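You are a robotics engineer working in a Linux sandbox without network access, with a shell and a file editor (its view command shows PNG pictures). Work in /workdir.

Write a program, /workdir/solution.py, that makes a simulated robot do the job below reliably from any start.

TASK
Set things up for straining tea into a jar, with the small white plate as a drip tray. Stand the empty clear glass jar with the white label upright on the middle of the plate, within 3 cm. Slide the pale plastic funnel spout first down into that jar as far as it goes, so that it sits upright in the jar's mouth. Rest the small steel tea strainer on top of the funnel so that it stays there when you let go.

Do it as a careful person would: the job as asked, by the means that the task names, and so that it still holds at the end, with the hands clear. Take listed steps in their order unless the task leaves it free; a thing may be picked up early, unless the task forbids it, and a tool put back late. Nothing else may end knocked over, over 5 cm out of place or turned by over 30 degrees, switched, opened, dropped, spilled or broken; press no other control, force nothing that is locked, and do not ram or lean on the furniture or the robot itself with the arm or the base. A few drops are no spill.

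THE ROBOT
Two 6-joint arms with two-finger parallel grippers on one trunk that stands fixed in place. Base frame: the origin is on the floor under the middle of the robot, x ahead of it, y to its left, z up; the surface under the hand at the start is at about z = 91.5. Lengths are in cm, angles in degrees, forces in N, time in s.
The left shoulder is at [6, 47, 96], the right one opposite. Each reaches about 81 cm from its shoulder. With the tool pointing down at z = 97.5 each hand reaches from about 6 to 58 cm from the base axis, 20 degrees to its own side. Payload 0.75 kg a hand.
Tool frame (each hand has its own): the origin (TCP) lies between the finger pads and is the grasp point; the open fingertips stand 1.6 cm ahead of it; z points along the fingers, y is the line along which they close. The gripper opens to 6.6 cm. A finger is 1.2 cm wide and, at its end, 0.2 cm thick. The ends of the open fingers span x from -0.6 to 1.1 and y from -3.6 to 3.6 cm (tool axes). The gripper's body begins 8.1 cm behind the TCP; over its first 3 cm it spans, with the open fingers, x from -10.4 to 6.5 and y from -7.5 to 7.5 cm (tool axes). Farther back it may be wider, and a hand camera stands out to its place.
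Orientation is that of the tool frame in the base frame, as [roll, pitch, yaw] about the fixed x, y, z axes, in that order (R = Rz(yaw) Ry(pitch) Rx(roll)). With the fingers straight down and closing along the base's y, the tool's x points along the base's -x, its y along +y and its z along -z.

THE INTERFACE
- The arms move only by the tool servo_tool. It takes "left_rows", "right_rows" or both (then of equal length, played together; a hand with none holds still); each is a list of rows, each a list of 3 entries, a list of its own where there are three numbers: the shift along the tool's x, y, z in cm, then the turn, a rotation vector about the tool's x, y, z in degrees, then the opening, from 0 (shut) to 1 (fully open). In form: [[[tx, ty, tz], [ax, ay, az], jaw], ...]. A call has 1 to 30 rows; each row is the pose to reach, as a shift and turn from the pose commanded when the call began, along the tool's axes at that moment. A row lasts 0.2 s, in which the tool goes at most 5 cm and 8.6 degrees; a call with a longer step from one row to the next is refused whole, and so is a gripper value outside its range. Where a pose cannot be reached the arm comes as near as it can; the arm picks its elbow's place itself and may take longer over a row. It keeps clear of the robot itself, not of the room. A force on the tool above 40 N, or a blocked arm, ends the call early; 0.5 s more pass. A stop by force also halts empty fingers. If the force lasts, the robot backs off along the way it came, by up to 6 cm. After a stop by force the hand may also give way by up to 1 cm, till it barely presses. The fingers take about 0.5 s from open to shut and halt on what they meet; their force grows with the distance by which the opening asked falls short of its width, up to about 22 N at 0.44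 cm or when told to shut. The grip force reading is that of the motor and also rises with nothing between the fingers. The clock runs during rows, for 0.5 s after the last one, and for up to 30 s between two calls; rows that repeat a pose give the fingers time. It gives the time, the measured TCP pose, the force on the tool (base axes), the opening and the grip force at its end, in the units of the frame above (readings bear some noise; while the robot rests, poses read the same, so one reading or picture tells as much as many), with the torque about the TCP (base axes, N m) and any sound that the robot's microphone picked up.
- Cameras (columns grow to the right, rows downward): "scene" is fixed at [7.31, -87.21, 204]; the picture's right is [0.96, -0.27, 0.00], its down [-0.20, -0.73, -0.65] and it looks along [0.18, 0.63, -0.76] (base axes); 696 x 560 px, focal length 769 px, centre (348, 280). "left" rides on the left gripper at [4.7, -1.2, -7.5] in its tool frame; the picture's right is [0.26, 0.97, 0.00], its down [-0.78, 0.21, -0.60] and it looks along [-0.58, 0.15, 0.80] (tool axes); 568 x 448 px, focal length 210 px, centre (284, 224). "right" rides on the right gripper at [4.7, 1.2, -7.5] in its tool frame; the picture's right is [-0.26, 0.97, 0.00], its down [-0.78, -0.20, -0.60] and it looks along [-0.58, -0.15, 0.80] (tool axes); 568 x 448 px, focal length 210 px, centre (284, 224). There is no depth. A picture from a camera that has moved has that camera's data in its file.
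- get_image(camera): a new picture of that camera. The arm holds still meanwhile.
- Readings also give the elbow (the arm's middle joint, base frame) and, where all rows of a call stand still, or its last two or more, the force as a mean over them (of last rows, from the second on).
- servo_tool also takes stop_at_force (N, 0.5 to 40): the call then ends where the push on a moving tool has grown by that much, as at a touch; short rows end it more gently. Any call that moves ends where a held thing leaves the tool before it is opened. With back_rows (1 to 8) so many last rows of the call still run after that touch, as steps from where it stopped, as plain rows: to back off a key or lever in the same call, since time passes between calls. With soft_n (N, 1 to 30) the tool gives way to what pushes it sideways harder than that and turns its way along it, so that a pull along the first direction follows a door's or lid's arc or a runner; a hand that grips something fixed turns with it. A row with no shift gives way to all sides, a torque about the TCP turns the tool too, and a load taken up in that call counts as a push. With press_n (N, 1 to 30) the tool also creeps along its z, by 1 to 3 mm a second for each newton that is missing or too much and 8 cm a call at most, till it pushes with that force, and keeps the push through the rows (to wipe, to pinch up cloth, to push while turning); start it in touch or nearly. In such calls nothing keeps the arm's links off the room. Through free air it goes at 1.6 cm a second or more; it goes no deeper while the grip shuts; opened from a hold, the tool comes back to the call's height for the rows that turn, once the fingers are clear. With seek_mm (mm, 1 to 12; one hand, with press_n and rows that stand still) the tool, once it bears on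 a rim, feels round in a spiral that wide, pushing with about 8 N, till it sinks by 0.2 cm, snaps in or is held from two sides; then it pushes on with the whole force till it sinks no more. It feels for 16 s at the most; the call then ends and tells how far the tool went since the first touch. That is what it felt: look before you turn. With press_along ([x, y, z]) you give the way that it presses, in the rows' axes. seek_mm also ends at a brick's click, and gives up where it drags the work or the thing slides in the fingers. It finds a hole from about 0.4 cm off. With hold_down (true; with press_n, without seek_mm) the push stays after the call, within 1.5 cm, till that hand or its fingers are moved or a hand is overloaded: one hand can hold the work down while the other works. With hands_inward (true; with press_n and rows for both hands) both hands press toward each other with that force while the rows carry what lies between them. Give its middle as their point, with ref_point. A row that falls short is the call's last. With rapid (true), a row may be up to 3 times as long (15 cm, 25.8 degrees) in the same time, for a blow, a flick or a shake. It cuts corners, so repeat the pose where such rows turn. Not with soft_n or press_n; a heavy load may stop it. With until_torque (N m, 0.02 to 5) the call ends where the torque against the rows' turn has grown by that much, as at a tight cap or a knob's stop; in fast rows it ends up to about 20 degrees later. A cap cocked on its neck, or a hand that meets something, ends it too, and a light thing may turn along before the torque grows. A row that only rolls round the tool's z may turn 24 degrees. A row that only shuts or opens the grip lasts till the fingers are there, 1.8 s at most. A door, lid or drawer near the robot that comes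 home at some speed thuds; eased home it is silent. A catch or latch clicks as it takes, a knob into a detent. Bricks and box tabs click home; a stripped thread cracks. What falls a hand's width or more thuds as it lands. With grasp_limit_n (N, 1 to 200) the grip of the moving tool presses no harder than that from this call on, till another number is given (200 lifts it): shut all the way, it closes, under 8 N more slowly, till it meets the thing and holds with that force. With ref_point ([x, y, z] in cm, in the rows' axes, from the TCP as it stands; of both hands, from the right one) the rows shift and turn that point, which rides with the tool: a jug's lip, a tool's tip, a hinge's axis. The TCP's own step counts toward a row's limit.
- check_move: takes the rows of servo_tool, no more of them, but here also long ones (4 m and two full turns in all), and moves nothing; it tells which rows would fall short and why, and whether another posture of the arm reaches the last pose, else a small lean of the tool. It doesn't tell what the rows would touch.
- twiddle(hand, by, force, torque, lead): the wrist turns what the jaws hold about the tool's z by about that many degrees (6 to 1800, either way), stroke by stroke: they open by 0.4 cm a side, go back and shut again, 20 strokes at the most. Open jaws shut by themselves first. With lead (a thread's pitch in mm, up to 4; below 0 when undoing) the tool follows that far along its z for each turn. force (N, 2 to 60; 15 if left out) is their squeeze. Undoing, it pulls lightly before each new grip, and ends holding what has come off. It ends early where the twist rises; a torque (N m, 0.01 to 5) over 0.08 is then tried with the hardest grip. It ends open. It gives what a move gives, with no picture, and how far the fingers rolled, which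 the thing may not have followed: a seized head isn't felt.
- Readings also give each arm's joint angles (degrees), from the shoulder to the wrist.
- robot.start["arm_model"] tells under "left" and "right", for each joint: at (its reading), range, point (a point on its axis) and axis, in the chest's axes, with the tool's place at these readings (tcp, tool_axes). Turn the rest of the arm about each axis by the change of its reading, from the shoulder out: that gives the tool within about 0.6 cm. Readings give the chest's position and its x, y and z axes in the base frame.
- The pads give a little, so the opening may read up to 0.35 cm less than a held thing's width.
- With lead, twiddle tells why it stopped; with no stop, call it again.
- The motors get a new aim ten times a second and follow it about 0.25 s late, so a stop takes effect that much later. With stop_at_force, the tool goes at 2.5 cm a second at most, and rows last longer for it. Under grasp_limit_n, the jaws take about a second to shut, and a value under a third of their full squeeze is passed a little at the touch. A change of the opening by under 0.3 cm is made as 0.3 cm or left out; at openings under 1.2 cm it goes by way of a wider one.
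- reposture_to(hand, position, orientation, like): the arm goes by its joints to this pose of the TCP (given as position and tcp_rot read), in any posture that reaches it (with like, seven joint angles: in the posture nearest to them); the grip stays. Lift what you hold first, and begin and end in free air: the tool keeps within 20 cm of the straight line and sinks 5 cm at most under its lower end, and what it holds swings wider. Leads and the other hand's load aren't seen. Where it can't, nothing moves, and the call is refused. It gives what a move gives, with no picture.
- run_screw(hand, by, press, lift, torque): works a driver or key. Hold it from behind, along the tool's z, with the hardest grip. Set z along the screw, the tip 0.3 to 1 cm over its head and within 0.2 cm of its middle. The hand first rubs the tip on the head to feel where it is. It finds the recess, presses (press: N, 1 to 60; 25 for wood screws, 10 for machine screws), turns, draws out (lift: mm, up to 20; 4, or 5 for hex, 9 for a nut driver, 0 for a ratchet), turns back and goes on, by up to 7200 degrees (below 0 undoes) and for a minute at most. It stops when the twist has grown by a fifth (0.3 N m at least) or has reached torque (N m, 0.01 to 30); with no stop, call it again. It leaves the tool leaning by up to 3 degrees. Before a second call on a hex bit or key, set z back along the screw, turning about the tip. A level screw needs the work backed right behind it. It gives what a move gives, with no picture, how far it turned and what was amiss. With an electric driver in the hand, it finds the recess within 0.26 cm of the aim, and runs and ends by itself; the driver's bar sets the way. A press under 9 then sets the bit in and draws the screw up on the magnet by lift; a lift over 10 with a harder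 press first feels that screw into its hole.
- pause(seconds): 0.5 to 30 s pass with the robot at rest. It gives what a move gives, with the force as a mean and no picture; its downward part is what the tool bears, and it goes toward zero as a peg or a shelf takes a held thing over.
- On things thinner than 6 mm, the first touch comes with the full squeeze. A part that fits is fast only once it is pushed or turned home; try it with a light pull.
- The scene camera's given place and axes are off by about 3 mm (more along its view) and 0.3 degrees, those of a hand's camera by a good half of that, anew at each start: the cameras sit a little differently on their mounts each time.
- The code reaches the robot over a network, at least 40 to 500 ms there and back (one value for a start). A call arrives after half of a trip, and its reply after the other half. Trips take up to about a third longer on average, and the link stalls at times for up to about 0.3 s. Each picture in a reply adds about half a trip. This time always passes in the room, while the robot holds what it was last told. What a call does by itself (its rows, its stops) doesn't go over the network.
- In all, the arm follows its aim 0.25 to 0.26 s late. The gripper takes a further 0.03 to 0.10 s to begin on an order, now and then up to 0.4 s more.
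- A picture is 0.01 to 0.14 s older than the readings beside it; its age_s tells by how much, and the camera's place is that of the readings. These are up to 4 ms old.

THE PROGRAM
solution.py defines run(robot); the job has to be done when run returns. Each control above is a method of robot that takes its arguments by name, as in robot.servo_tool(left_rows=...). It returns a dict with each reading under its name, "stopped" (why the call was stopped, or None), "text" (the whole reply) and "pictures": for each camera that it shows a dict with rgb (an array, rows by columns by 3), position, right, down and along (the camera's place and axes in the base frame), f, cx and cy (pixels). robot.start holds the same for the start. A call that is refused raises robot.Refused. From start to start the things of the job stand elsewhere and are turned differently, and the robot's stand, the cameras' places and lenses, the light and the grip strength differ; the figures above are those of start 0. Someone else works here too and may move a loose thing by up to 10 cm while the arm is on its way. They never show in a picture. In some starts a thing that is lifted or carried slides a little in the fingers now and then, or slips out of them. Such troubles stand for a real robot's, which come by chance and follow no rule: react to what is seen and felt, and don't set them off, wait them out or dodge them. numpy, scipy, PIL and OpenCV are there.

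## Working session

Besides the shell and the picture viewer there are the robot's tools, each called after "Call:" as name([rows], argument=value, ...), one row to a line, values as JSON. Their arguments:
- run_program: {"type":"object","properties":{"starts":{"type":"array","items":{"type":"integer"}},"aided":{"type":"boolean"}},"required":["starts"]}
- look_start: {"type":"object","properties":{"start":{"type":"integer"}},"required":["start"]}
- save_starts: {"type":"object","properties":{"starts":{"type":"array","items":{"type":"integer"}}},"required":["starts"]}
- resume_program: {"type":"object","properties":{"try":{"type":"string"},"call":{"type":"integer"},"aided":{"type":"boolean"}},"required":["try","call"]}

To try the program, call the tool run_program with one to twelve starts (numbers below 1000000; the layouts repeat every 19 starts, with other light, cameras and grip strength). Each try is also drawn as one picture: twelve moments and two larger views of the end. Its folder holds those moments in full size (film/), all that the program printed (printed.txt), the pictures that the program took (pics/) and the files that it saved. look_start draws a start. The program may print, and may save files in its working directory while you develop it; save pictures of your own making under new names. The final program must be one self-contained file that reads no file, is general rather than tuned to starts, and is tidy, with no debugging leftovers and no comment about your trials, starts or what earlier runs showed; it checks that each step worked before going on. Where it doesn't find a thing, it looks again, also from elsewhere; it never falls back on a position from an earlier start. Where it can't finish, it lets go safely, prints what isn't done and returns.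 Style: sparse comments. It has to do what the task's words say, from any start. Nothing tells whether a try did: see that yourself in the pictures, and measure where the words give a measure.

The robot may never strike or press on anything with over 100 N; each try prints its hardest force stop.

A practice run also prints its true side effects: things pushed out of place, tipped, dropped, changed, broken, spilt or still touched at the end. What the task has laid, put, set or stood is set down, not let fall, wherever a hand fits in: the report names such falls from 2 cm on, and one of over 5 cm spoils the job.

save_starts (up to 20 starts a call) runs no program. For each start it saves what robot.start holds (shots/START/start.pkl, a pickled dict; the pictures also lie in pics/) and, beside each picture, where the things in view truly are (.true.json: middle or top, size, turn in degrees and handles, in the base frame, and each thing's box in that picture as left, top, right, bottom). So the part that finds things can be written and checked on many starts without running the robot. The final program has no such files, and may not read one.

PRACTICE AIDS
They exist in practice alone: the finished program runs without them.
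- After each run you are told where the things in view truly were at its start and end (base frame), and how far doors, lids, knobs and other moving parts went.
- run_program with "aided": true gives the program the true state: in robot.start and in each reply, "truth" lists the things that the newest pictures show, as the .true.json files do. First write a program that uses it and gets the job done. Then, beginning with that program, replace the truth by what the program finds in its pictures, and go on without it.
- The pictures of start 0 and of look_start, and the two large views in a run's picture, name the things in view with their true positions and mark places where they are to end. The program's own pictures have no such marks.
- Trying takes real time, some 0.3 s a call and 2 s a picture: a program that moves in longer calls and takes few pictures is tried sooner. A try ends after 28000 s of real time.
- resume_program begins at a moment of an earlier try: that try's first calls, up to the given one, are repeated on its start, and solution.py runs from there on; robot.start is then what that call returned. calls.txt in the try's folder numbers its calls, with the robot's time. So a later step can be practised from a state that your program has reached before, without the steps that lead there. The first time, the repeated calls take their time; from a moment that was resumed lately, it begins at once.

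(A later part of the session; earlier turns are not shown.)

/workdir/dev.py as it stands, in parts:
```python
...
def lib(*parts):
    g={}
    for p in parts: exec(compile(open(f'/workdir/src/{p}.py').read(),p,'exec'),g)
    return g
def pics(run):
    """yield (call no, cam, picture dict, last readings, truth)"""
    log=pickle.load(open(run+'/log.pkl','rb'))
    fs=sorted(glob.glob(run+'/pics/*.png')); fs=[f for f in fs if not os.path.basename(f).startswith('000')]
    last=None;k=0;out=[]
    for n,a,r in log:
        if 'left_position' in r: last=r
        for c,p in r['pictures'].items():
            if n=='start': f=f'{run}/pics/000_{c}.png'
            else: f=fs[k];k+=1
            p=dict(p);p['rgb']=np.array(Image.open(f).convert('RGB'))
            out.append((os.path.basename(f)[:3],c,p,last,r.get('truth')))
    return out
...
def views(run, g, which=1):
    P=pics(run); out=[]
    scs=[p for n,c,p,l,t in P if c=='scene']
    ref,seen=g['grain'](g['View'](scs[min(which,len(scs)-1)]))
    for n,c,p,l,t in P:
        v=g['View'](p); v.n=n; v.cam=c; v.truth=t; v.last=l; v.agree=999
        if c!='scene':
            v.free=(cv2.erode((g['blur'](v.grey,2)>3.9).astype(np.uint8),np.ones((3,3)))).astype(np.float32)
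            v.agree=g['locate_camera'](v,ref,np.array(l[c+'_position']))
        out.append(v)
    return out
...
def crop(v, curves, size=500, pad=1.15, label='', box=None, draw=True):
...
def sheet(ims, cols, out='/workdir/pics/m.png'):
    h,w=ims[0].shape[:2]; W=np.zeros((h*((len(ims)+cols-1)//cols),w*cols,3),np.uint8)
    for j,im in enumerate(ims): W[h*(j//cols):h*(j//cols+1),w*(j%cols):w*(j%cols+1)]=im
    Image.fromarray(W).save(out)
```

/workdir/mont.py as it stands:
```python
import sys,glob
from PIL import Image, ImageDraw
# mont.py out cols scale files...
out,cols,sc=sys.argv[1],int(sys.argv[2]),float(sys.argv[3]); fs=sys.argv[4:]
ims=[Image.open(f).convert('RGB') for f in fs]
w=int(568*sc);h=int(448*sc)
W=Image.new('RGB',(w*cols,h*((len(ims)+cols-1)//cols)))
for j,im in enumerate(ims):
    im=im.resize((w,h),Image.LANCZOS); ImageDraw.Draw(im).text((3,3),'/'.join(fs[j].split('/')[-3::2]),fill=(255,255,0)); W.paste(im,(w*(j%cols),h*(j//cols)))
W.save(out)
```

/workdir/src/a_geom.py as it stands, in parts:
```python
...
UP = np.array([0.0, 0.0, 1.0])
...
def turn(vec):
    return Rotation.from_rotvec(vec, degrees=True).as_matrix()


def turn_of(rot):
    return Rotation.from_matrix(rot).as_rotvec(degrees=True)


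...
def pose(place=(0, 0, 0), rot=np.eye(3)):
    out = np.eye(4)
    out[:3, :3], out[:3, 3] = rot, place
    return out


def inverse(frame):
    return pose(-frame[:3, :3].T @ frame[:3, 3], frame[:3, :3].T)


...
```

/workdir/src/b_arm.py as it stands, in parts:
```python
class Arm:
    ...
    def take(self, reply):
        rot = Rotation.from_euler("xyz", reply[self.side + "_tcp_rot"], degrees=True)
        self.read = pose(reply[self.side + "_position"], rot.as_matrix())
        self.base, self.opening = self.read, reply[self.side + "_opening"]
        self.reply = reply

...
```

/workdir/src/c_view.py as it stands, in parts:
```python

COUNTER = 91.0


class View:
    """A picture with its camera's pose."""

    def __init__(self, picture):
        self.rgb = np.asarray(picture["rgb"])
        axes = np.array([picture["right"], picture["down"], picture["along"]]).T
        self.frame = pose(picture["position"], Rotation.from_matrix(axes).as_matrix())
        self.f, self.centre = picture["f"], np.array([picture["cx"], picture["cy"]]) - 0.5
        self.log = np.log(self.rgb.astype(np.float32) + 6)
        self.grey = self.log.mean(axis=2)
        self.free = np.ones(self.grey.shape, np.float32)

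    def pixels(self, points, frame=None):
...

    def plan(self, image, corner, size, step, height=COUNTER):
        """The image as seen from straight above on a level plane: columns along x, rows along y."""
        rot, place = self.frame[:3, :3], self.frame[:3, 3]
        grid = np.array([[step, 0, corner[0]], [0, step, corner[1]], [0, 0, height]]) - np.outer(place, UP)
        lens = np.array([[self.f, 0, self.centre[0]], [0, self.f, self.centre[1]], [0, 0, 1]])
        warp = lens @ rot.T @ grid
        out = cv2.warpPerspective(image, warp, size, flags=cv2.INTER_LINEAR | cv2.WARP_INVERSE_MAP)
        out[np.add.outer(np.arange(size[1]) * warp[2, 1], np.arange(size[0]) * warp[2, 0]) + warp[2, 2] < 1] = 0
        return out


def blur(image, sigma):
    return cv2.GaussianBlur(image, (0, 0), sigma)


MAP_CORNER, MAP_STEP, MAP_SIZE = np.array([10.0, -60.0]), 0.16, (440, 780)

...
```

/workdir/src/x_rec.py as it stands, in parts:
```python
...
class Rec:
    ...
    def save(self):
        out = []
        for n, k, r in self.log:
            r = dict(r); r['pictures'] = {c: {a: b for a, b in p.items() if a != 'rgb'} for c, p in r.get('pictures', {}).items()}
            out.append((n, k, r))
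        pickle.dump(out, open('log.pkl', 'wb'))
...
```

```bash
cd /workdir; for s in 1 2 3 4 5 6 7 8 9; do echo "== $s"; grep -E "plan|MOVED|SLIP|HALT|^shut|stopped" runs/009_start$s/log.txt | cut -c1-130 | sed 's/\[[^]]*\]  F//' ; done; echo; grep -v ' reg' runs/009_start1/log.txt | sed -n '12,30p' | cut -c1-170
```

```text
== 1
jar plan [ 2.    1.   10.    0.    7.15  2.4 ]
shut left 34.0  [-0.7, -2.7, 21.8] open 0.0 19.6 None []
funnel plan [  0.   -30.   -15.    10.     5.1  -10.73]
shut right 69.5  [0.4, 1.5, 4.7] open 0.5 24.8 None []
strainer plan [ 50.   -80.     1.82   1.74]
shut left 107.9  [-3.9, 1.4, 4.3] open 1.57 24.8 None []
== 2
jar plan [ 2.    1.   10.   20.    6.55  2.2 ]
shut left 35.5  [15.5, -10.9, 4.2] open 0.47 33.1 None []
funnel plan [  0.   -10.     0.    10.     8.58   5.01]
shut right 70.8  [-5.4, -5.2, -0.2] open 0.55 32.8 None []
strainer plan [ 20.   -60.     3.34   1.42]
shut left 113.0  [-1.5, 1.8, 5.3] open 1.6 33.2 None []
== 3
jar plan [ 3.    1.   20.    0.    5.74  3.12]
shut left 37.4  [-1.8, 0.6, 3.2] open 0.48 29.2 None []
funnel plan [  0.   -10.     0.    20.     3.45   1.71]
shut right 74.0  [2.4, 1.0, 5.2] open 0.36 29.3 None []
strainer plan [ 30.   -20.     4.76   2.25]
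MOVED tea strainer 4.404543109109054
strainer plan [ 20.   -50.     6.72   1.45]
shut left 137.5  [4.0, -2.9, 0.1] open 1.55 29.0 None []
== 4
jar plan [ 1.    1.   10.    0.    4.98  3.76]
shut left 36.9  [10.6, -5.1, 1.5] open 0.42 33.1 None []
funnel plan [  0.   -10.     0.    10.     6.67   4.62]
shut right 73.9  [-10.2, -6.0, -0.1] open 0.53 32.7 None []
strainer plan [ 10.   -10.     8.07   1.63]
MOVED tea strainer 5.800862004909267
strainer plan [ 10.   -50.    10.02   1.5 ]
shut left 133.9  [-4.3, 4.9, -0.5] open 1.48 32.6 None []
== 5
jar plan [ 1.    1.   10.   20.    4.22  1.97]
shut left 33.5  [9.8, -4.0, 0.3] open 0.38 33.1 None []
funnel plan [  0.   -10.     0.    10.     4.69   2.43]
shut right 65.1  [2.8, 1.4, 6.1] open 0.49 33.2 None []
strainer plan [ 30.   -90.     6.98   2.1 ]
shut left 102.4  [1.4, 0.9, 5.2] open 1.54 32.9 None []
== 6
jar plan [  3.    -1.    40.   -50.     7.07   1.45]
shut left 38.4  [-5.5, 9.0, 0.0] open 0.47 32.8 None []
funnel plan [  0.   -10.     0.     0.    10.37   2.89]
shut right 70.2  [-1.8, -2.1, 4.9] open 0.37 33.1 None []
strainer plan [ 50.   -60.     5.32   1.63]
shut left 114.4  [-5.6, 2.3, 0.3] open 1.71 30.2 None []
== 7
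jar plan [ 2.    1.   20.    0.    8.43  4.25]
shut left 36.9  [7.7, -2.7, 0.6] open 0.42 32.9 None []
funnel plan [  0.   -10.     0.    20.     3.38   1.52]
shut right 71.9  [3.2, 0.4, 8.4] open 0.34 32.8 None []
strainer plan [ 10.   -90.     8.39   4.43]
MOVED tea strainer 5.522680508593632
strainer plan [ 10.   -80.    11.3    4.05]
shut left 132.1  [-5.0, 3.3, -0.3] open 1.51 32.9 None []
== 8
jar plan [ 1.    1.   20.    0.   10.58  4.25]
shut left 40.5  [-0.3, 0.4, 5.6] open 0.51 32.4 None []
funnel plan [  0.   -10.     0.     0.     8.31   2.27]
shut right 78.9  [0.6, 2.1, 5.9] open 0.51 32.9 None []
strainer plan [ 30.   -80.     2.25   2.79]
shut left 127.6  [-3.3, 1.9, 4.7] open 1.67 32.7 None []
== 9
jar plan [ 0.    1.   30.   10.    5.69  2.91]
MOVED glass jar 2.9732137494637043
jar plan [ 0.    1.   20.   20.    5.81  2.28]
shut left 42.7  [17.7, -11.0, 3.0] open 0.39 32.7 None []
funnel plan [  0.   -10.     0.    10.     6.22   3.43]
shut right 75.8  [7.6, 4.3, 3.4] open 0.39 33.6 None []
strainer plan [ 40.   -80.     5.66   2.87]
shut left 114.5  [-0.9, 1.5, 6.9] open 1.68 33.4 None []

survey1 left 23.7 [35.58, 12.27, 113.9] err [ 0.33 -0.22 -0.31] [ 1.1  0.3 -0.1] slack 6.1 F [-10.5, 13.7, -11.6] open 6.6 0.1 None []
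jar plan [ 2.    1.   10.    0.    7.15  2.4 ]
over1 left 26.3 [45.32, 19.17, 110.53] err [ 0.42 -0.13 -0.71] [ 0.2  1.  -0.4] slack 5.5 F [-16.9, 7.9, -10.6] open 6.6 0.0 None []
pre2 left 29.3 [45.52, 18.3, 104.89] err [ 0.22 -0.02 -0.63] [0.5 0.6 0.2] slack 7.9 F [15.8, -7.8, 4.2] open 2.8 0.0 None []
     glass jar [47.8, 22.6, 96.7] 61.0 0 [91.0, 102.5]
at2 left 32.6 [45.14, 18.13, 104.84] err [-0.23 -0.17  2.24] [-2.1 -2.1 -0. ] slack 9.4 F [2.3, -2.1, 27.6] open 2.67 0.0 None []
     glass jar [47.6, 22.4, 96.8] 61.0 2 [90.9, 102.7]
shut left 34.0 [44.9, 17.88, 104.3]  F [-0.7, -2.7, 21.8] open 0.0 19.6 None []
lift1 left 35.7 [45.11, 18.19, 104.71] err [ 0.21  0.31 -2.89] [2.9 2.6 0.2] slack 7.6 F [-15.8, 7.6, -7.2] open 0.0 19.4 None []
     glass jar [47.8, 22.5, 96.7] 61.0 0 [91.0, 102.4]
carry2 left 41.9 [38.33, -0.09, 105.41] err [ 0.27 -0.3  -1.89] [1.5 0.8 0.1] slack 2.1 F [17.8, -24.6, 10.2] open 0.0 19.1 None []
down1 left 45.3 [37.9, 0.01, 104.86] err [ 0.08 -0.1   0.09] [-0.1  0.1 -0.2] slack 3.6 F [17.1, -21.9, 7.0] open 0.0 19.8 None []
open left 46.5 [37.9, 0.02, 104.88]  F [2.9, -2.6, -0.9] open 2.3 0.0 None []
up1 left 48.1 [37.65, 0.74, 110.78] err [-0.15  0.03  1.03] [-1.  -0.6 -0.3] slack 1.5 F [-15.7, 19.7, -13.5] open 2.3 0.1 None []
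away1 left 51.1 [28.97, 16.7, 113.74] err [-0.14  0.06  0.15] [-0.7 -0.2  0.3] slack 13.1 F [8.4, -10.3, 7.7] open 6.58 0.1 None []
funnel plan [  0.   -30.   -15.    10.     5.1  -10.73]
over2 right 61.3 [43.5, -20.93, 112.3] err [ 0.32 -0.05 -1.67] [-1.5  1.8 -0.2] slack 6.3 F [-18.7, -6.2, -11.8] open 6.6 0.1 None []
pre3 right 65.1 [42.83, -18.69, 108.79] err [-0.02 -0.02  0.07] [ 0.3 -0.   0.2] slack 9.0 F [5.4, 3.4, -3.9] open 3.3 0.1 None []
     funnel [46.1, -12.6, 99.0] -90.0 0 [92.2, 105.8]
```

```bash
cd /workdir && grep -v ' reg' runs/009_start7/log.txt | sed -n '12,46p' | cut -c1-170; for s in 4 6 8; do echo == $s; grep -E "glass jar|^(at|shut|lift|carry|down|open)[0-9]* left" runs/009_start$s/log.txt | head -14 | cut -c1-150; done
```

```text
survey1 left 25.7 [36.47, 14.85, 113.59] err [ 0.19 -0.21 -0.26] [ 0.7  0.3 -0.1] slack 5.1 F [-11.5, 12.9, -11.9] open 6.6 0.1 None []
jar plan [ 2.    1.   20.    0.    8.43  4.25]
over1 left 28.6 [44.43, 23.46, 110.11] err [ 0.19  0.09 -0.65] [ 0.2  1.  -0.3] slack 6.9 F [0.0, -0.6, 2.9] open 6.6 0.1 None []
pre2 left 31.9 [44.28, 21.17, 104.6] err [ 0.05 -0.12 -0.68] [ 0.3  0.8 -0.1] slack 9.4 F [12.1, -6.1, 4.9] open 2.81 0.1 None []
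at2 left 35.3 [44.08, 21.27, 102.28] err [-0.04 -0.01 -0.01] [-0.2  0.1 -0. ] slack 11.1 F [8.0, -2.7, -4.0] open 2.81 0.0 None []
shut left 36.9 [44.09, 21.27, 102.38]  F [7.7, -2.7, 0.6] open 0.42 32.9 None []
lift1 left 38.6 [44.14, 21.18, 105.71] err [ 0.05 -0.09  0.03] [-0.1  0.3 -0.1] slack 9.3 F [-0.6, -0.2, -9.6] open 0.39 33.3 None []
     glass jar [46.4, 22.4, 100.0] 46.0 4 [94.0, 105.9]
carry2 left 44.8 [38.29, 3.53, 105.04] err [-0.14 -0.07 -0.15] [0.4 0.5 0.1] slack 4.5 F [-7.5, 6.7, -3.2] open 0.39 33.0 None []
     glass jar [40.2, 4.3, 99.3] 45.0 5 [93.2, 105.4]
down1 left 48.2 [38.61, 3.78, 103.01] err [-0.1  -0.18  0.56] [-0.6  0.  -0.2] slack 5.6 F [12.5, -15.1, 10.8] open 0.39 33.3 None []
     glass jar [40.7, 4.7, 97.5] 47.0 3 [91.6, 103.4]
open left 49.5 [38.63, 3.82, 103.14]  F [-4.2, 2.9, -8.0] open 2.29 0.0 None []
up1 left 51.3 [38.63, 4.5, 107.57] err [ 0.11 -0.16 -0.38] [ 0.1  0.1 -0.2] slack 3.5 F [-0.9, -0.9, -8.3] open 2.29 0.0 None []
     glass jar [40.5, 4.5, 97.3] 46.0 0 [91.6, 103.0]
away1 left 54.2 [30.43, 19.45, 113.11] err [-0.25  0.25  0.23] [-0.3 -0.3 -0.2] slack 11.5 F [8.5, -8.5, 4.4] open 6.6 0.1 None []
funnel plan [  0.   -10.     0.    20.     3.38   1.52]
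over2 right 64.4 [42.35, -19.31, 113.0] err [ 0.52 -0.1  -1.77] [-2.3  1.5 -0. ] slack 5.0 F [-15.7, -7.9, -11.9] open 6.6 0.0 None []
pre2 right 67.8 [42.37, -17.67, 107.63] err [-0.01  0.18 -0.8 ] [-0.5  0.7  0.4] slack 7.9 F [16.4, 11.0, 7.9] open 3.3 0.0 None []
at1 right 69.9 [42.66, -16.4, 105.28] err [-0.14  0.02  0.12] [ 0.3 -0.1 -0. ] slack 8.7 F [2.7, 0.1, 6.5] open 3.3 0.2 None []
shut right 71.9 [42.63, -16.34, 105.11]  F [3.2, 0.4, 8.4] open 0.34 32.8 None []
lift1 right 74.5 [42.63, -16.35, 115.52] err [ 0.   -0.01 -0.09] [-0.1  0.1  0.1] slack 2.5 F [-16.7, -12.7, -16.3] open 0.34 33.1 None []
     funnel [45.8, -12.8, 109.4] -86.0 2 [102.4, 116.3]
     funnel [45.8, -12.8, 109.4] -86.0 2 [102.4, 116.4]
carry3 right 81.2 [35.0, -2.22, 114.73] err [ 0.11  0.04 -0.07] [-0.2 -0.1 -0.1] slack 6.2 F [2.4, 4.1, -3.2] open 0.34 33.4 None []
     glass jar [38.8, 6.0, 98.2] 45.0 21 [91.3, 105.1]
     funnel [39.0, 3.0, 110.9] -85.0 19 [102.3, 119.4]
     funnel [39.0, 3.0, 110.9] -85.0 19 [102.3, 119.5]
     funnel [39.0, 3.0, 111.0] -85.0 19 [102.4, 119.6]
in2 right 86.7 [37.43, 0.65, 108.1] err [-0.    0.05  0.57] [ 0.3 -0.3 -0.1] slack 0.9 F [5.3, 7.6, 7.2] open 0.34 32.7 None []
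     glass jar [34.6, 10.4, 97.0] 45.0 75 [91.4, 102.5]
     funnel [40.5, 4.5, 102.2] -86.0 1 [95.2, 109.1]
     funnel [40.5, 4.5, 102.0] -86.0 1 [95.1, 108.9]
seat2 right 94.1 [31.28, 6.64, 105.97] err [-0.25  0.09  0.27] [-0.2 -0.1  0. ] slack 0.1 F [-9.4, -22.5, -9.9] open 0.34 33.3 None []
     glass jar [31.1, -14.0, 4.2] -66.0 90 [-0.1, 8.5]
== 4
     glass jar [41.7, 23.8, 96.7] 91.0 0 [91.0, 102.4]
at1 left 35.4 [38.14, 25.4, 102.17] err [-0.02 -0.17  0.08] [-0.1 -0.4 -0.2] slack 7.4 F [16.7, -8.5, 3.6] open 2.81 0.0 None []
shut left 36.9 [38.18, 25.45, 102.23]  F [10.6, -5.1, 1.5] open 0.42 33.1 None []
lift1 left 38.7 [38.25, 25.45, 105.34] err [ 0.07  0.   -0.19] [0.3 0.  0. ] slack 6.0 F [-0.1, -0.2, -10.7] open 0.38 33.2 None []
     glass jar [41.2, 24.6, 99.8] 104.0 3 [93.9, 105.7]
     glass jar [41.3, 24.6, 99.8] 104.0 3 [93.9, 105.7]
carry2 left 45.2 [29.42, 5.94, 105.29] err [-0.14 -0.18  0.17] [ 0.1 -0.1  0.1] slack 4.2 F [0.6, -1.9, 2.7] open 0.38 33.6 None []
     glass jar [31.9, 4.9, 99.8] 104.0 5 [93.6, 105.9]
     glass jar [31.9, 5.0, 99.7] 104.0 5 [93.6, 105.9]
down1 left 48.4 [29.3, 6.09, 103.03] err [-0.26 -0.03  0.61] [-0.6  0.2 -0.1] slack 5.5 F [10.4, -14.0, 11.5] open 0.42 33.1 None []
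     glass jar [31.8, 5.1, 97.6] 105.0 4 [91.5, 103.6]
open left 49.8 [29.12, 6.16, 103.19]  F [-4.1, 5.2, -8.1] open 2.32 0.0 None []
     glass jar [31.4, 5.1, 97.3] 104.0 0 [91.6, 103.0]
     glass jar [31.4, 5.0, 97.3] 104.0 0 [91.6, 103.1]
== 6
     glass jar [45.3, 7.4, 96.7] 174.0 0 [91.0, 102.4]
at3 left 36.9 [44.7, 11.78, 102.02] err [0.02 0.06 0.15] [-0.3 -0.1  0.1] slack 9.5 F [-4.4, 9.7, -3.2] open 2.79 0.1 None []
     glass jar [45.1, 7.4, 96.8] 174.0 2 [91.0, 102.6]
shut left 38.4 [44.5, 11.53, 102.1]  F [-5.5, 9.0, 0.0] open 0.47 32.8 None []
lift1 left 40.1 [44.37, 11.42, 104.85] err [-0.13 -0.11 -0.55] [ 1.   1.  -0.5] slack 8.0 F [-4.9, 5.2, -10.5] open 0.4 32.7 None []
     glass jar [44.8, 8.5, 99.2] 172.0 7 [93.0, 105.4]
carry1 left 45.0 [42.73, -6.79, 105.16] err [-0.17  0.07  0.1 ] [ 0.5 -0.3  0.1] slack 1.7 F [-15.9, 27.0, -11.4] open 0.4 33.3 None []
     glass jar [40.8, -9.0, 99.0] 123.0 6 [92.9, 105.2]
     glass jar [40.8, -9.0, 99.0] 124.0 6 [92.9, 105.2]
down1 left 48.3 [43.78, -6.59, 103.6] err [0.18 0.21 0.7 ] [-0.3 -0.2  0.3] slack 2.8 F [12.9, -20.1, 11.8] open 0.4 33.0 None []
     glass jar [41.6, -8.9, 97.6] 121.0 4 [91.6, 103.6]
open left 49.6 [43.81, -6.5, 103.41]  F [2.6, -3.4, -3.6] open 2.29 0.1 None []
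     glass jar [42.0, -8.7, 97.3] 122.0 0 [91.6, 103.0]
     glass jar [42.1, -8.8, 97.4] 122.0 2 [91.6, 103.2]
== 8
     glass jar [41.9, 18.2, 96.7] 145.0 0 [91.0, 102.4]
at1 left 38.8 [39.38, 15.55, 102.79] err [ 0.01 -0.11 -0.06] [-0.2  0.3 -0.3] slack 10.7 F [1.3, -1.3, 7.7] open 2.81 0.1 None []
shut left 40.5 [39.57, 15.66, 102.71]  F [-0.3, 0.4, 5.6] open 0.51 32.4 None []
lift1 left 42.5 [39.61, 15.46, 105.54] err [ 0.04 -0.2  -0.47] [-0.   0.6  0.1] slack 12.1 F [-2.8, 2.7, -11.4] open 0.38 33.0 None []
     glass jar [41.3, 17.3, 99.1] 147.0 9 [92.7, 105.4]
carry1 left 48.2 [31.47, -3.2, 105.5] err [ 0.02 -0.1  -0.11] [ 0.9 -0.8 -0. ] slack 4.6 F [-10.8, 21.0, -11.2] open 0.38 32.8 None []
     glass jar [33.4, -1.2, 99.2] 147.0 8 [93.0, 105.4]
down1 left 52.2 [31.12, -3.53, 103.96] err [-0.31 -0.38  1.23] [-1.5 -0.4  0.2] slack 5.9 F [8.3, -18.5, 14.5] open 0.41 33.1 None []
     glass jar [33.0, -1.6, 97.7] 148.0 7 [91.5, 103.9]
open left 53.7 [30.93, -3.64, 104.04]  F [-2.6, 5.9, -6.8] open 2.32 0.1 None []
     glass jar [32.6, -2.1, 97.3] 147.0 0 [91.6, 103.0]
     glass jar [32.5, -2.2, 97.4] 147.0 1 [91.6, 103.2]
     glass jar [32.6, -2.1, 97.3] 147.0 0 [91.6, 103.0]
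at1 left 125.9 [28.39, 28.35, 93.9] err [-0.11  0.11 -0.19] [-0.2  0.2  0.1] slack 2.4 F [-0.7, 2.3, 6.3] open 4.59 0.0 None []
```

```bash
cd /workdir
grep ' reg' runs/009_start1/log.txt | head -9; f=($(ls runs/009_start1/pics/*.png | grep -v 000_)); python3 mont.py pics/m.png 4 0.7 ${f[@]:0:8}
```

```text
  reg 121 [-3.   -2.22  3.85  0.15  0.81  0.15]
  reg 91 [-2.33 -2.86  3.66  0.04  0.92  0.07]
  reg 126 [ 3.6   2.24 -2.98  0.75  1.51 -0.21]
  reg 121 [ 3.89  1.45 -3.19  0.98  1.51 -0.29]
  reg 78 [ 2.52  1.51 -4.18  0.71  1.26 -0.37]
  reg 53 [ 2.49  1.62 -4.21  0.65  1.28 -0.45]
  reg 57 [ 2.39  1.68 -4.22  0.69  1.36 -0.45]
  reg 61 [ 3.59  0.64 -3.67  0.94  1.46 -0.62]
  reg 104 [ 3.63  0.41 -3.78  1.01  1.42 -0.59]
```

View /workdir/pics/m.png

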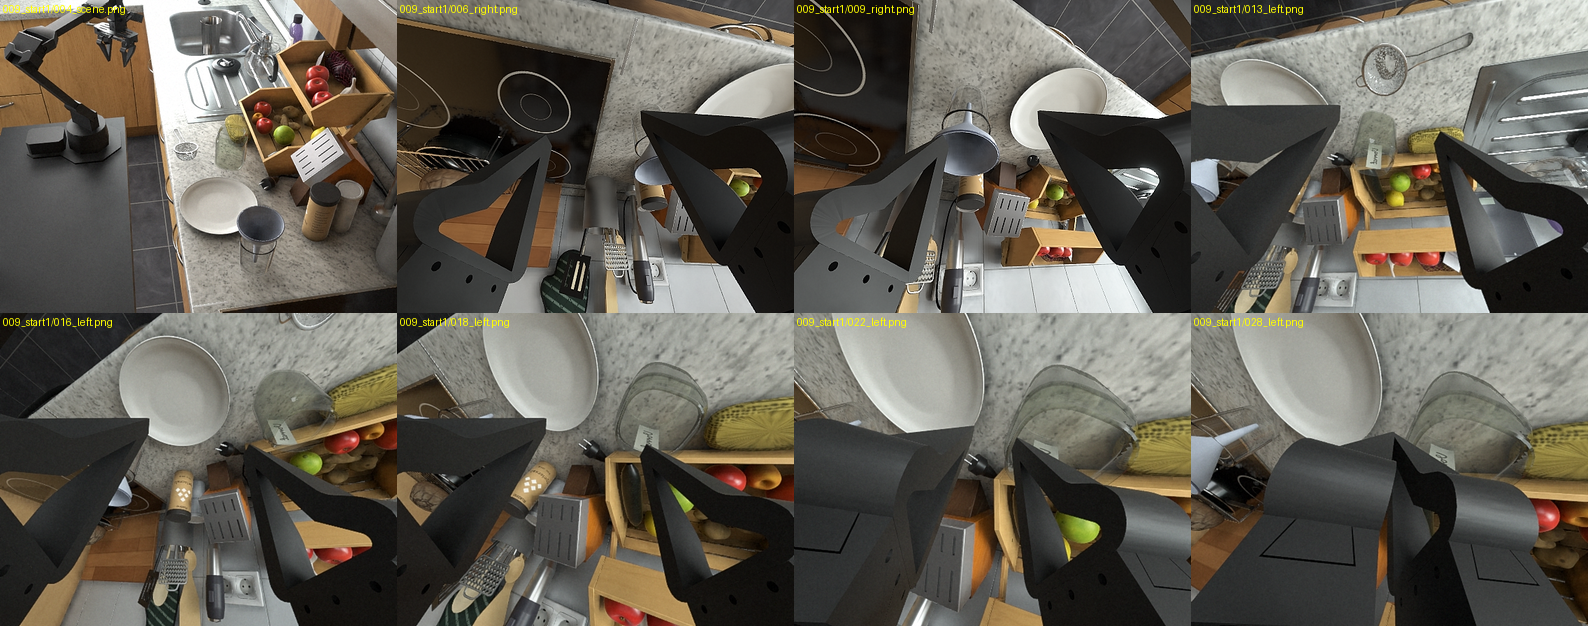

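```bash
cd /workdir && cat > t_mask.py <<'E'
from dev import *
g=lib('a_geom','b_arm','c_view'); globals().update(g)
S={}
for run in sorted(glob.glob('runs/009_*')):
    for n,c,p,l,t in pics(run):
        if c=='scene': continue
        o=l[c+'_opening']; key=(c,6.6 if o>6.5 else 2.5 if 2.25<o<2.85 else 0.4 if o<.6 else None)
        v=View(p); rd=pose(l[c+'_position'],Rotation.from_euler('xyz',l[c+'_tcp_rot'],degrees=True).as_matrix())
        m=inverse(rd)@v.frame
        if n=='000': print(run[-6:],c,p['f'],p['rgb'].shape,m[:3,3],m[:3,2])
        if key[1] is None: continue
        s=p['f']/210; M=np.array([[s,0,v.centre[0]-s*283.5],[0,s,v.centre[1]-s*223.5]])
        S.setdefault(key,[]).append(cv2.warpAffine(cv2.cvtColor(p['rgb'],cv2.COLOR_RGB2GRAY),M,(568,448),flags=cv2.WARP_INVERSE_MAP|1,borderMode=cv2.BORDER_REPLICATE))
ims=[]
for c in ('left','right'):
    for o in (6.6,2.5,0.4):
        a=np.percentile(np.array(S[c,o]),80,axis=0).astype(np.uint8); im=cv2.cvtColor(a,cv2.COLOR_GRAY2RGB)
        for x in range(0,568,50): cv2.line(im,(x,0),(x,6),(255,0,0)); cv2.putText(im,str(x),(x,16),0,.35,(255,0,0))
        for y in range(0,448,50): cv2.line(im,(0,y),(6,y),(255,0,0)); cv2.putText(im,str(y),(8,y),0,.35,(255,0,0))
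        ims.append(im); np.save(f'pics/fing_{c}_{o}.npy',a)
sheet(ims,3)
E
python3 t_mask.py | head -8
```

```text
start1 right 209.6 (448, 568, 3) [ 4.68  1.26 -7.59] [-0.58 -0.15  0.8 ]
start1 left 209.6 (448, 568, 3) [ 4.76 -1.26 -7.58] [-0.58  0.15  0.8 ]
start2 right 209.6 (448, 568, 3) [ 4.75  1.24 -7.55] [-0.58 -0.15  0.8 ]
start2 left 209.6 (448, 568, 3) [ 4.68 -1.21 -7.57] [-0.58  0.15  0.8 ]
start3 right 209.6 (448, 568, 3) [ 4.7   1.26 -7.58] [-0.58 -0.15  0.8 ]
start3 left 209.6 (448, 568, 3) [ 4.79 -1.26 -7.58] [-0.58  0.15  0.8 ]
start4 right 209.6 (448, 568, 3) [ 4.68  1.25 -7.57] [-0.58 -0.15  0.8 ]
start4 left 209.6 (448, 568, 3) [ 4.74 -1.19 -7.59] [-0.58  0.15  0.8 ]
```

View /workdir/pics/m.png

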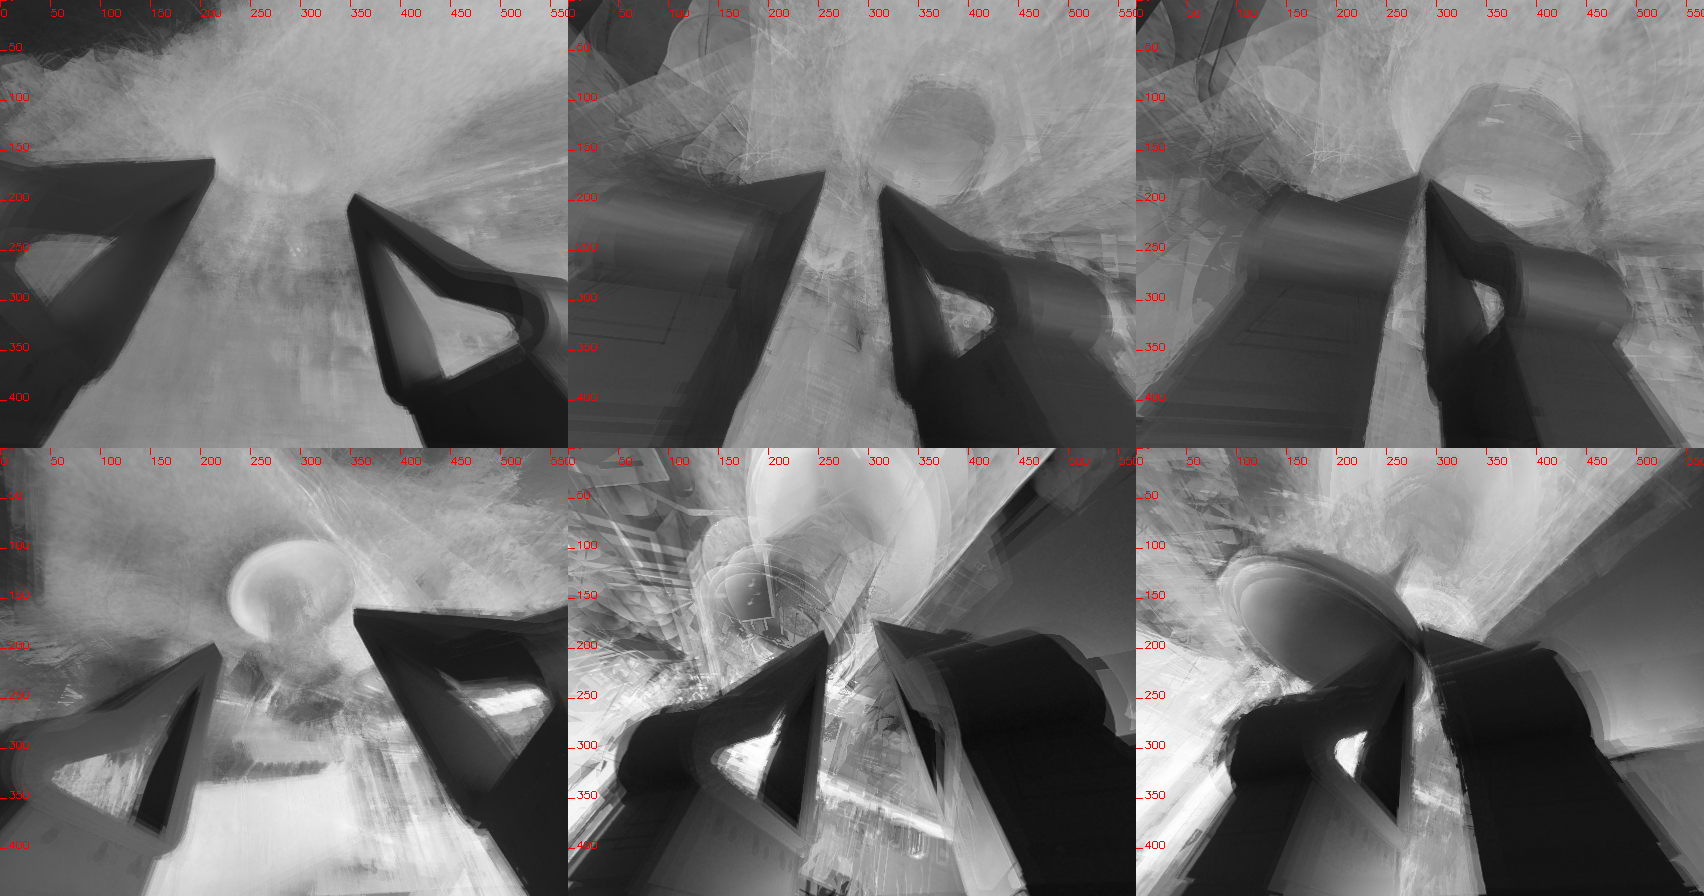

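```bash
cd /workdir && python3 - <<'E'
s=open('src/c_view.py').read()
s=s.replace('''COUNTER = 91.0

''','''COUNTER = 91.0
# Outlines of the fingers in the left hand's picture, shut and open, for a focal length of 210 px.
FINGERS = np.array([
    [[[-99, 180], [140, 183], [205, 188], [288, 170], [252, 320], [230, 460], [-99, 460]],
     [[660, 300], [470, 256], [385, 243], [288, 177], [282, 370], [298, 460], [660, 460]]],
    [[[-99, 152], [60, 160], [130, 160], [219, 157], [125, 350], [35, 460], [-99, 460]],
     [[660, 280], [560, 274], [460, 258], [345, 189], [382, 395], [428, 460], [660, 460]]]]) - [284, 224]

''',1)
s=s.replace('''        self.free = np.ones(self.grey.shape, np.float32)
''','''        self.free, self.maps = np.ones(self.grey.shape, np.float32), {}

    def hide_fingers(self, side, opening):
        outlines = FINGERS[0] + (FINGERS[1] - FINGERS[0]) * opening / 6.6
        outlines = list((outlines * [1 if side == "left" else -1, 1] * self.f / 210 + self.centre).astype(np.int32))
        for outline in outlines:
            cv2.fillPoly(self.free, [outline], 0)
        cv2.polylines(self.free, outlines, True, 0, 14)
''')
s=s.replace('''    def plan(self, image''','''    def edges(self, colour, level):
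        """Per pixel: the doubled direction of any edge, and the direction in which the colour grows."""
        if (colour, level) not in self.maps:
            sigma = 0.7 * 2 ** (level / 2)
            gx, gy = slopes(self.log, 0.8)
            lines = np.dstack([(gx * gx - gy * gy).mean(axis=2), (2 * gx * gy).mean(axis=2)])
            lines *= (self.free / ((gx * gx + gy * gy).mean(axis=2) + 0.02 ** 2))[..., None]
            steps = np.dstack(slopes(self.log @ np.float32(colour), 1.0)) * self.free[..., None]
            steps = blur(steps / np.sqrt(1 + (steps ** 2).sum(axis=2, keepdims=True)), sigma) * 2.5 * np.hypot(sigma, 1)
            steps /= np.sqrt(0.5 + (steps ** 2).sum(axis=2, keepdims=True))
            self.maps[colour, level] = np.dstack([blur(lines, sigma) * (1 + (sigma / 1.6) ** 2) ** 0.4, steps]).astype(np.float32)
        return self.maps[colour, level]

    def plan(self, image''')
s=s.replace('''MAP_CORNER, MAP_STEP''','''def slopes(image, sigma):
    soft = blur(image, sigma)
    return cv2.Scharr(soft, -1, 1, 0) / 32, cv2.Scharr(soft, -1, 0, 1) / 32


MAP_CORNER, MAP_STEP''',1)
open('src/c_view.py','w').write(s)
s=open('dev.py').read()
s=s.replace("v.free=(cv2.erode((g['blur'](v.grey,2)>3.9).astype(np.uint8),np.ones((3,3)))).astype(np.float32)","v.hide_fingers(c,l[c+'_opening'])")
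s+='''
def cached(run,g):
    """views with registration cached"""
    f=run+'/reg.pkl'
    if not os.path.exists(f):
        V=views(run,g); pickle.dump([(v.frame,v.agree,getattr(v,'change',None)) for v in V],open(f,'wb'))
    R=pickle.load(open(f,'rb')); out=[]
    class Lazy:
        def __init__(s,n,c,p,l,t,r): s.n,s.cam,s.p,s.last,s.truth=n,c,p,l,t; s.frame,s.agree,s.change=r
        def get(s):
            v=g['View'](s.p); v.read_frame=v.frame; v.frame=s.frame; v.n,v.cam,v.last,v.truth,v.agree,v.change=s.n,s.cam,s.last,s.truth,s.agree,s.change
            if s.cam!='scene': v.hide_fingers(s.cam,s.last[s.cam+'_opening'])
            return v
    return [Lazy(*a,r) for a,r in zip(pics(run),R)]
def outline(v,shape,X,size=400,pad=1.3,label='',draw=True):
    eye=(np.linalg.inv(X)@v.frame[:,3])[None,:3].astype(np.float32)
    p,t,w,s=shape.curves(eye); p=p[0]@X[:3,:3].T+X[:3,3]
    return crop(v,[p[w[0]>0]],size=size,pad=pad,label=label,draw=draw)
'''
open('dev.py','w').write(s)
E
cat > src/d_shape.py <<'E'


def rounded(angle, power):
    """Points of a unit circle (power 2) or rounded square, and their outward normals."""
    way = np.stack([np.cos(angle), np.sin(angle)], axis=-1)
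    normal = np.sign(way) * np.abs(way) ** (power - 1)
    return way / ((np.abs(way) ** power).sum(axis=-1, keepdims=True)) ** (1 / power), normal / np.linalg.norm(normal, axis=-1, keepdims=True)


class Shape:
    """What a thing shows in a picture: the outline and creases of a turned body, and wires.

    The profile lists radius, height and the strength of the crease there, from the foot up.
    The colour weighs the logarithms of red, green and blue so that the thing stands out by about 1.
    """

    def __init__(self, profile, colour, power=2.0, wires=(), spacing=0.9, clear=False):
        profile = np.array(profile, float)
        self.colour, self.power, self.clear = colour, power, clear
        self.middle = UP * profile[:, 1].mean()
        runs = np.diff(np.vstack([[0, profile[0, 1]], profile[:, :2], [0, profile[-1, 1]]]), axis=0)
        rings, sides = [], []
        for (radius, z, crease), below, above in zip(profile, runs, runs[1:]):
            count = int(2 * np.pi * radius / spacing)
            for point, out in zip(*rounded((np.arange(count) + z) * 2 * np.pi / max(count, 1), power)):
                rings.append([*point * radius, z, -out[1], out[0], 0, *out * below[1], -below[0], *out * above[1], -above[0], crease])
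        for start, run in zip(profile[:-1, :2], runs[1:-1]):
            count = int(np.linalg.norm(run) / spacing + 0.5)
            sides += [[*(start + run * (k + 0.5) / count), run[0] / run[1], side] for k in range(count) for side in (1, -1)]
        for wire in wires:
            for start, run in zip(wire, np.diff(wire, axis=0)):
                count = int(np.linalg.norm(run) / spacing) + 1
                rings += [[*(start + run * (k + 0.5) / count), *run, 0, 0, 0, 0, 0, 0, -1] for k in range(count)]
        self.rings, self.sides = np.float32(rings), np.float32(sides).reshape(-1, 4)

    def curves(self, eyes, stride=1):
        """For each place of the eye: points, tangents, their weights as lines, and as borders of the colour."""
        rings, sides = self.rings[::stride], self.sides[::stride]
        points, crease = rings[:, :3], rings[:, 12]
        below, above = (np.float32(eyes @ n.T > (n * points).sum(axis=1)) for n in (rings[:, 6:9], rings[:, 9:12]))
        line = np.maximum(np.abs(above - below), np.abs(crease) * (self.clear | (crease < 0) | (above + below > 0)))
        radius, z, slope, side = sides.T
        grazing = (radius + slope * (eyes[:, 2:] - z)) / np.hypot(eyes[:, :1], eyes[:, 1:2])
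        angle = np.arctan2(eyes[:, 1:2], eyes[:, :1]) + side * np.arccos(np.clip(grazing, -1, 1))
        across = rounded(angle, self.power / (self.power - 1))[0]
        across = np.sign(across) * np.abs(across) ** (1 / (self.power - 1))
        ones, there = np.ones_like(angle), np.float32(np.abs(grazing) < 1)
        fixed = np.broadcast_to(rings[:, :6], (len(eyes), len(rings), 6))
        moving = np.dstack([across * radius[:, None], z * ones, across * slope[:, None], ones])
        both = np.concatenate([fixed, moving], axis=1)
        return both[..., :3], both[..., 3:], np.hstack([line, there]), np.hstack([above - below, there * side])

    def support(self, view, frames, sigma, stride=1):
        """How well the view bears out each pose: 0 for chance, about 1 for a clear and whole outline."""
        local = np.float32(inverse(view.frame) @ frames)
        back, origin = local[:, :3, :3].transpose(0, 2, 1), local[:, :3, 3]
        points, tangents, line, border = self.curves(-(back @ origin[..., None])[..., 0], stride)
        x, y, z = np.moveaxis(points @ back + origin[:, None], 2, 0)
        tx, ty, tz = np.moveaxis(tangents @ back, 2, 0)
        nx, ny = ty * z - y * tz, x * tz - tx * z
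        size = np.hypot(nx, ny) + 1e-6
        nx, ny = nx / size, ny / size
        scale = np.float32(view.f) / np.maximum(z, 1e-3)
        distance = np.median(np.linalg.norm(self.middle @ back + origin, axis=1))
        level = int(np.clip(np.round(2 * np.log2(sigma * view.f / distance / 0.7)), 0, 8))
        u, v = np.float32(view.centre)[:, None, None] + [x * scale, y * scale]
        seen = cv2.remap(view.edges(self.colour, level), u, v, cv2.INTER_LINEAR) * (z > 1)[..., None]
        lines = line * (seen[..., 0] * (nx * nx - ny * ny) + seen[..., 1] * 2 * nx * ny)
        return (lines + border * (seen[..., 2] * nx + seen[..., 3] * ny)).sum(axis=1) / (line.sum(axis=1) + 1e-6)

    def score(self, views, frames, sigma, stride=1):
        parts = np.array_split(frames, len(frames) // 3000 + 1)
        return np.concatenate([np.mean([self.support(view, part, sigma, stride) for view in views], axis=0) for part in parts])


def mirrored(wire):
    wire = np.array(wire, float)
    return np.vstack([wire, wire[::-1][1:] * [1, -1, 1]])


PLATE = Shape([(9.9, 2.0, -1)], (0.5, 0.5, 0.5), spacing=0.7)
JAR = Shape([(3.8, 0, 0.3), (4.2, 0.5, 0), (4.2, 8.4, 0), (3.55, 10, 0), (3.55, 11.4, 0.8)], (-7.0, 10.0, -7.0), power=3.4, clear=True)
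FUNNEL = Shape([(0.4, -13.6, 0), (0.9, -6.8, 0), (4.6, -0.8, 0), (4.75, 0, -1)], (-6.0, 0.0, 6.0), spacing=0.6)
STRAINER = Shape([(3.35, 0, -1)], (0.0, 0.0, 0.0), spacing=0.5,
                 wires=[mirrored([(-3.3, 0.6, 0), (-13.2, 0.8, 0), (-13.8, 0.55, 0), (-14, 0, 0)])])


def spread(frames, changes, about):
    """Poses turned about a point of the thing by changes[:, :3] and shifted by changes[:, 3:]."""
    rots = Rotation.from_rotvec(changes[:, :3], degrees=True).as_matrix()
    out = np.array(np.broadcast_to(frames, (len(changes), 4, 4)))
    pivot = out[:, :3, :3] @ about + out[:, :3, 3]
    out[:, :3, :3] = rots @ out[:, :3, :3]
    out[:, :3, 3] = pivot + changes[:, 3:] - out[:, :3, :3] @ about
    return out


def refine(shape, views, frame, freedom, sigmas=(0.4, 0.25, 0.15, 0.08, 0.04), about=None, hold=0.0, count=240):
    """Best pose near the given one. Freedom gives the likely size of each turn and shift."""
    about = shape.middle if about is None else np.array(about, float)
    rng, freedom = np.random.default_rng(0), np.array(freedom, float)
    mean, cover = np.zeros(6), np.eye(6)
    for sigma in np.repeat(sigmas, 3):
        tries = rng.multivariate_normal(mean, cover, count) * (freedom > 0)
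        scores = shape.score(views, spread(frame, tries * freedom, about), sigma) - hold * (tries ** 2).sum(axis=1)
        best = tries[np.argsort(-scores)[:count // 10]]
        cover = 0.25 * cover + 0.9 * (best - mean).T @ (best - mean) / len(best)
        mean = best.mean(axis=0)
    found = spread(frame, mean[None] * freedom, about)
    return found[0], shape.score(views, found, 0.1)[0]
E
cat > t_fit.py <<'E'
from dev import *
import sys,time
g=lib('a_geom','b_arm','c_view','d_shape'); globals().update(g)
def start_truth(run):
    s=int(run.split('start')[1])%19; T={}
    log=pickle.load(open(run+'/log.pkl','rb'))
    for n,a,r in log[:20]:
        for t in r.get('truth',[]):
            if 'centre' in t: T.setdefault(t['name'],t)
    return T
def true_pose(name,t):
    c=t['centre']; R=turn([0,0,t['yaw']])
    if name=='funnel': return pose([c[0],c[1],c[2]+6.8])
    if name=='tea strainer': return pose([c[0],c[1],91],R)@pose([4.7,0,3.8],turn([0,-15,0]))
    return pose([c[0],c[1],t['foot_top_z'][0]],R)
SH={'side plate':PLATE,'glass jar':JAR,'funnel':FUNNEL,'tea strainer':STRAINER}
if __name__=='__main__':
  for run in sorted(glob.glob('runs/009_*')):
    A=cached(run,g); T=start_truth(run); V=[a.get() for a in A[3:8]]
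    o=[]; ims=[]
    for n,sh in SH.items():
        X=true_pose(n,T[n]); t0=time.time()
        Y,sc=refine(sh,V,X,[0,0,6,.7,.7,0])
        o.append(f"{(Y-X)[:2,3]} {turn_of(Y[:3,:3]@X[:3,:3].T)[2]:.0f} {np.array([sh.support(v,Y[None],.1)[0] for v in V])}")
        ims+=[outline(v,sh,Y,300) for v in V]
    print(run[-1],[v.agree for v in V[1:]],round(time.time()-t0,2),'\n   '+'\n   '.join(o))
    if run[-1]=='2': sheet(ims,5)
E
python3 t_fit.py
```

```text
1 [152, 96, 114, 140] 1.26 
   [-0.07  0.94] -4 [0.78 0.4  0.97 0.6  1.01]
   [0.26 1.04] 0 [0.86 0.   0.   0.69 0.66]
   [0.05 0.76] 7 [1.04 0.43 0.88 0.   0.25]
   [0.04 1.33] 1 [0.51 0.   0.   0.8  0.12]
2 [56, 58, 116, 112] 1.22 
   [ 0.61 -1.45] -10 [1.09 0.61 1.05 0.21 0.78]
   [ 0.62 -0.93] -2 [1.06 0.22 0.   0.59 0.81]
   [ 0.77 -1.57] -13 [1.44 0.58 0.69 0.   0.  ]
   [ 0.58 -0.54] 1 [0.73 0.   0.11 0.59 0.  ]
3 [169, 111, 109, 99] 0.93 
   [-0.5   0.08] -2 [1.2  0.43 1.06 0.73 1.23]
   [-0.16  0.  ] -0 [0.8  0.   0.   0.67 0.71]
   [-0.48 -0.04] 0 [1.22 0.49 1.   0.   0.22]
   [-0.42 -0.26] 1 [0.64 0.   0.   0.79 0.52]
4 [216, 95, 118, 120] 0.95 
   [ 0.08 -0.33] -11 [1.28 0.51 0.93 0.96 0.95]
   [ 0.23 -0.43] 3 [0.81 0.01 0.   0.83 0.95]
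   [-0.05 -0.32] -29 [1.09 0.43 0.97 0.21 0.  ]
   [-0.04 -0.65] -0 [0.57 0.   0.29 0.52 0.  ]
5 [191, 106, 160, 114] 0.95 
   [-0.22  0.22] -15 [1.14 0.44 1.08 0.9  1.33]
   [0.15 0.1 ] -5 [0.8  0.   0.   0.68 0.74]
   [-0.18  0.18] 5 [1.18 0.55 0.87 0.   0.27]
   [-0.12  0.27] -1 [0.44 0.   0.   0.78 0.13]
6 [68, 67, 71, 100] 0.96 
   [-0.19 -0.24] -7 [0.75 1.01 1.24 0.26 0.91]
   [-0.06 -0.27] -5 [0.99 0.   0.42 0.29 0.6 ]
   [-0.37  0.  ] -10 [1.03 1.2  1.05 0.   0.  ]
   [-0.15 -0.22] -1 [0.59 0.04 0.15 0.85 0.5 ]
7 [193, 122, 133, 104] 1.28 
   [-0.18 -0.18] -1 [1.11 0.54 1.07 0.95 1.28]
   [-0.07 -0.23] 2 [0.97 0.   0.   0.59 0.84]
   [-0.24 -0.16] -20 [1.18 0.66 0.79 0.   0.22]
   [-0.06  0.02] 1 [0.57 0.   0.   0.87 0.27]
8 [165, 85, 100, 103] 1.0 
   [-0.04 -0.21] -10 [1.21 0.85 0.89 0.45 0.98]
   [ 0.09 -0.36] 1 [0.91 0.23 0.   0.65 0.75]
   [-0.19 -0.33] 5 [1.1  0.73 0.91 0.   0.  ]
   [0.13 0.06] 0 [0.63 0.   0.15 0.41 0.  ]
9 [132, 91, 113, 161] 1.45 
   [0.1  0.21] -4 [1.37 0.5  1.13 0.71 1.13]
   [0.32 0.06] -2 [0.95 0.   0.14 0.26 0.88]
   [0.04 0.13] -15 [1.28 1.21 0.94 0.   0.  ]
   [0.2  0.46] 1 [0.78 0.02 0.   0.85 0.21]
```

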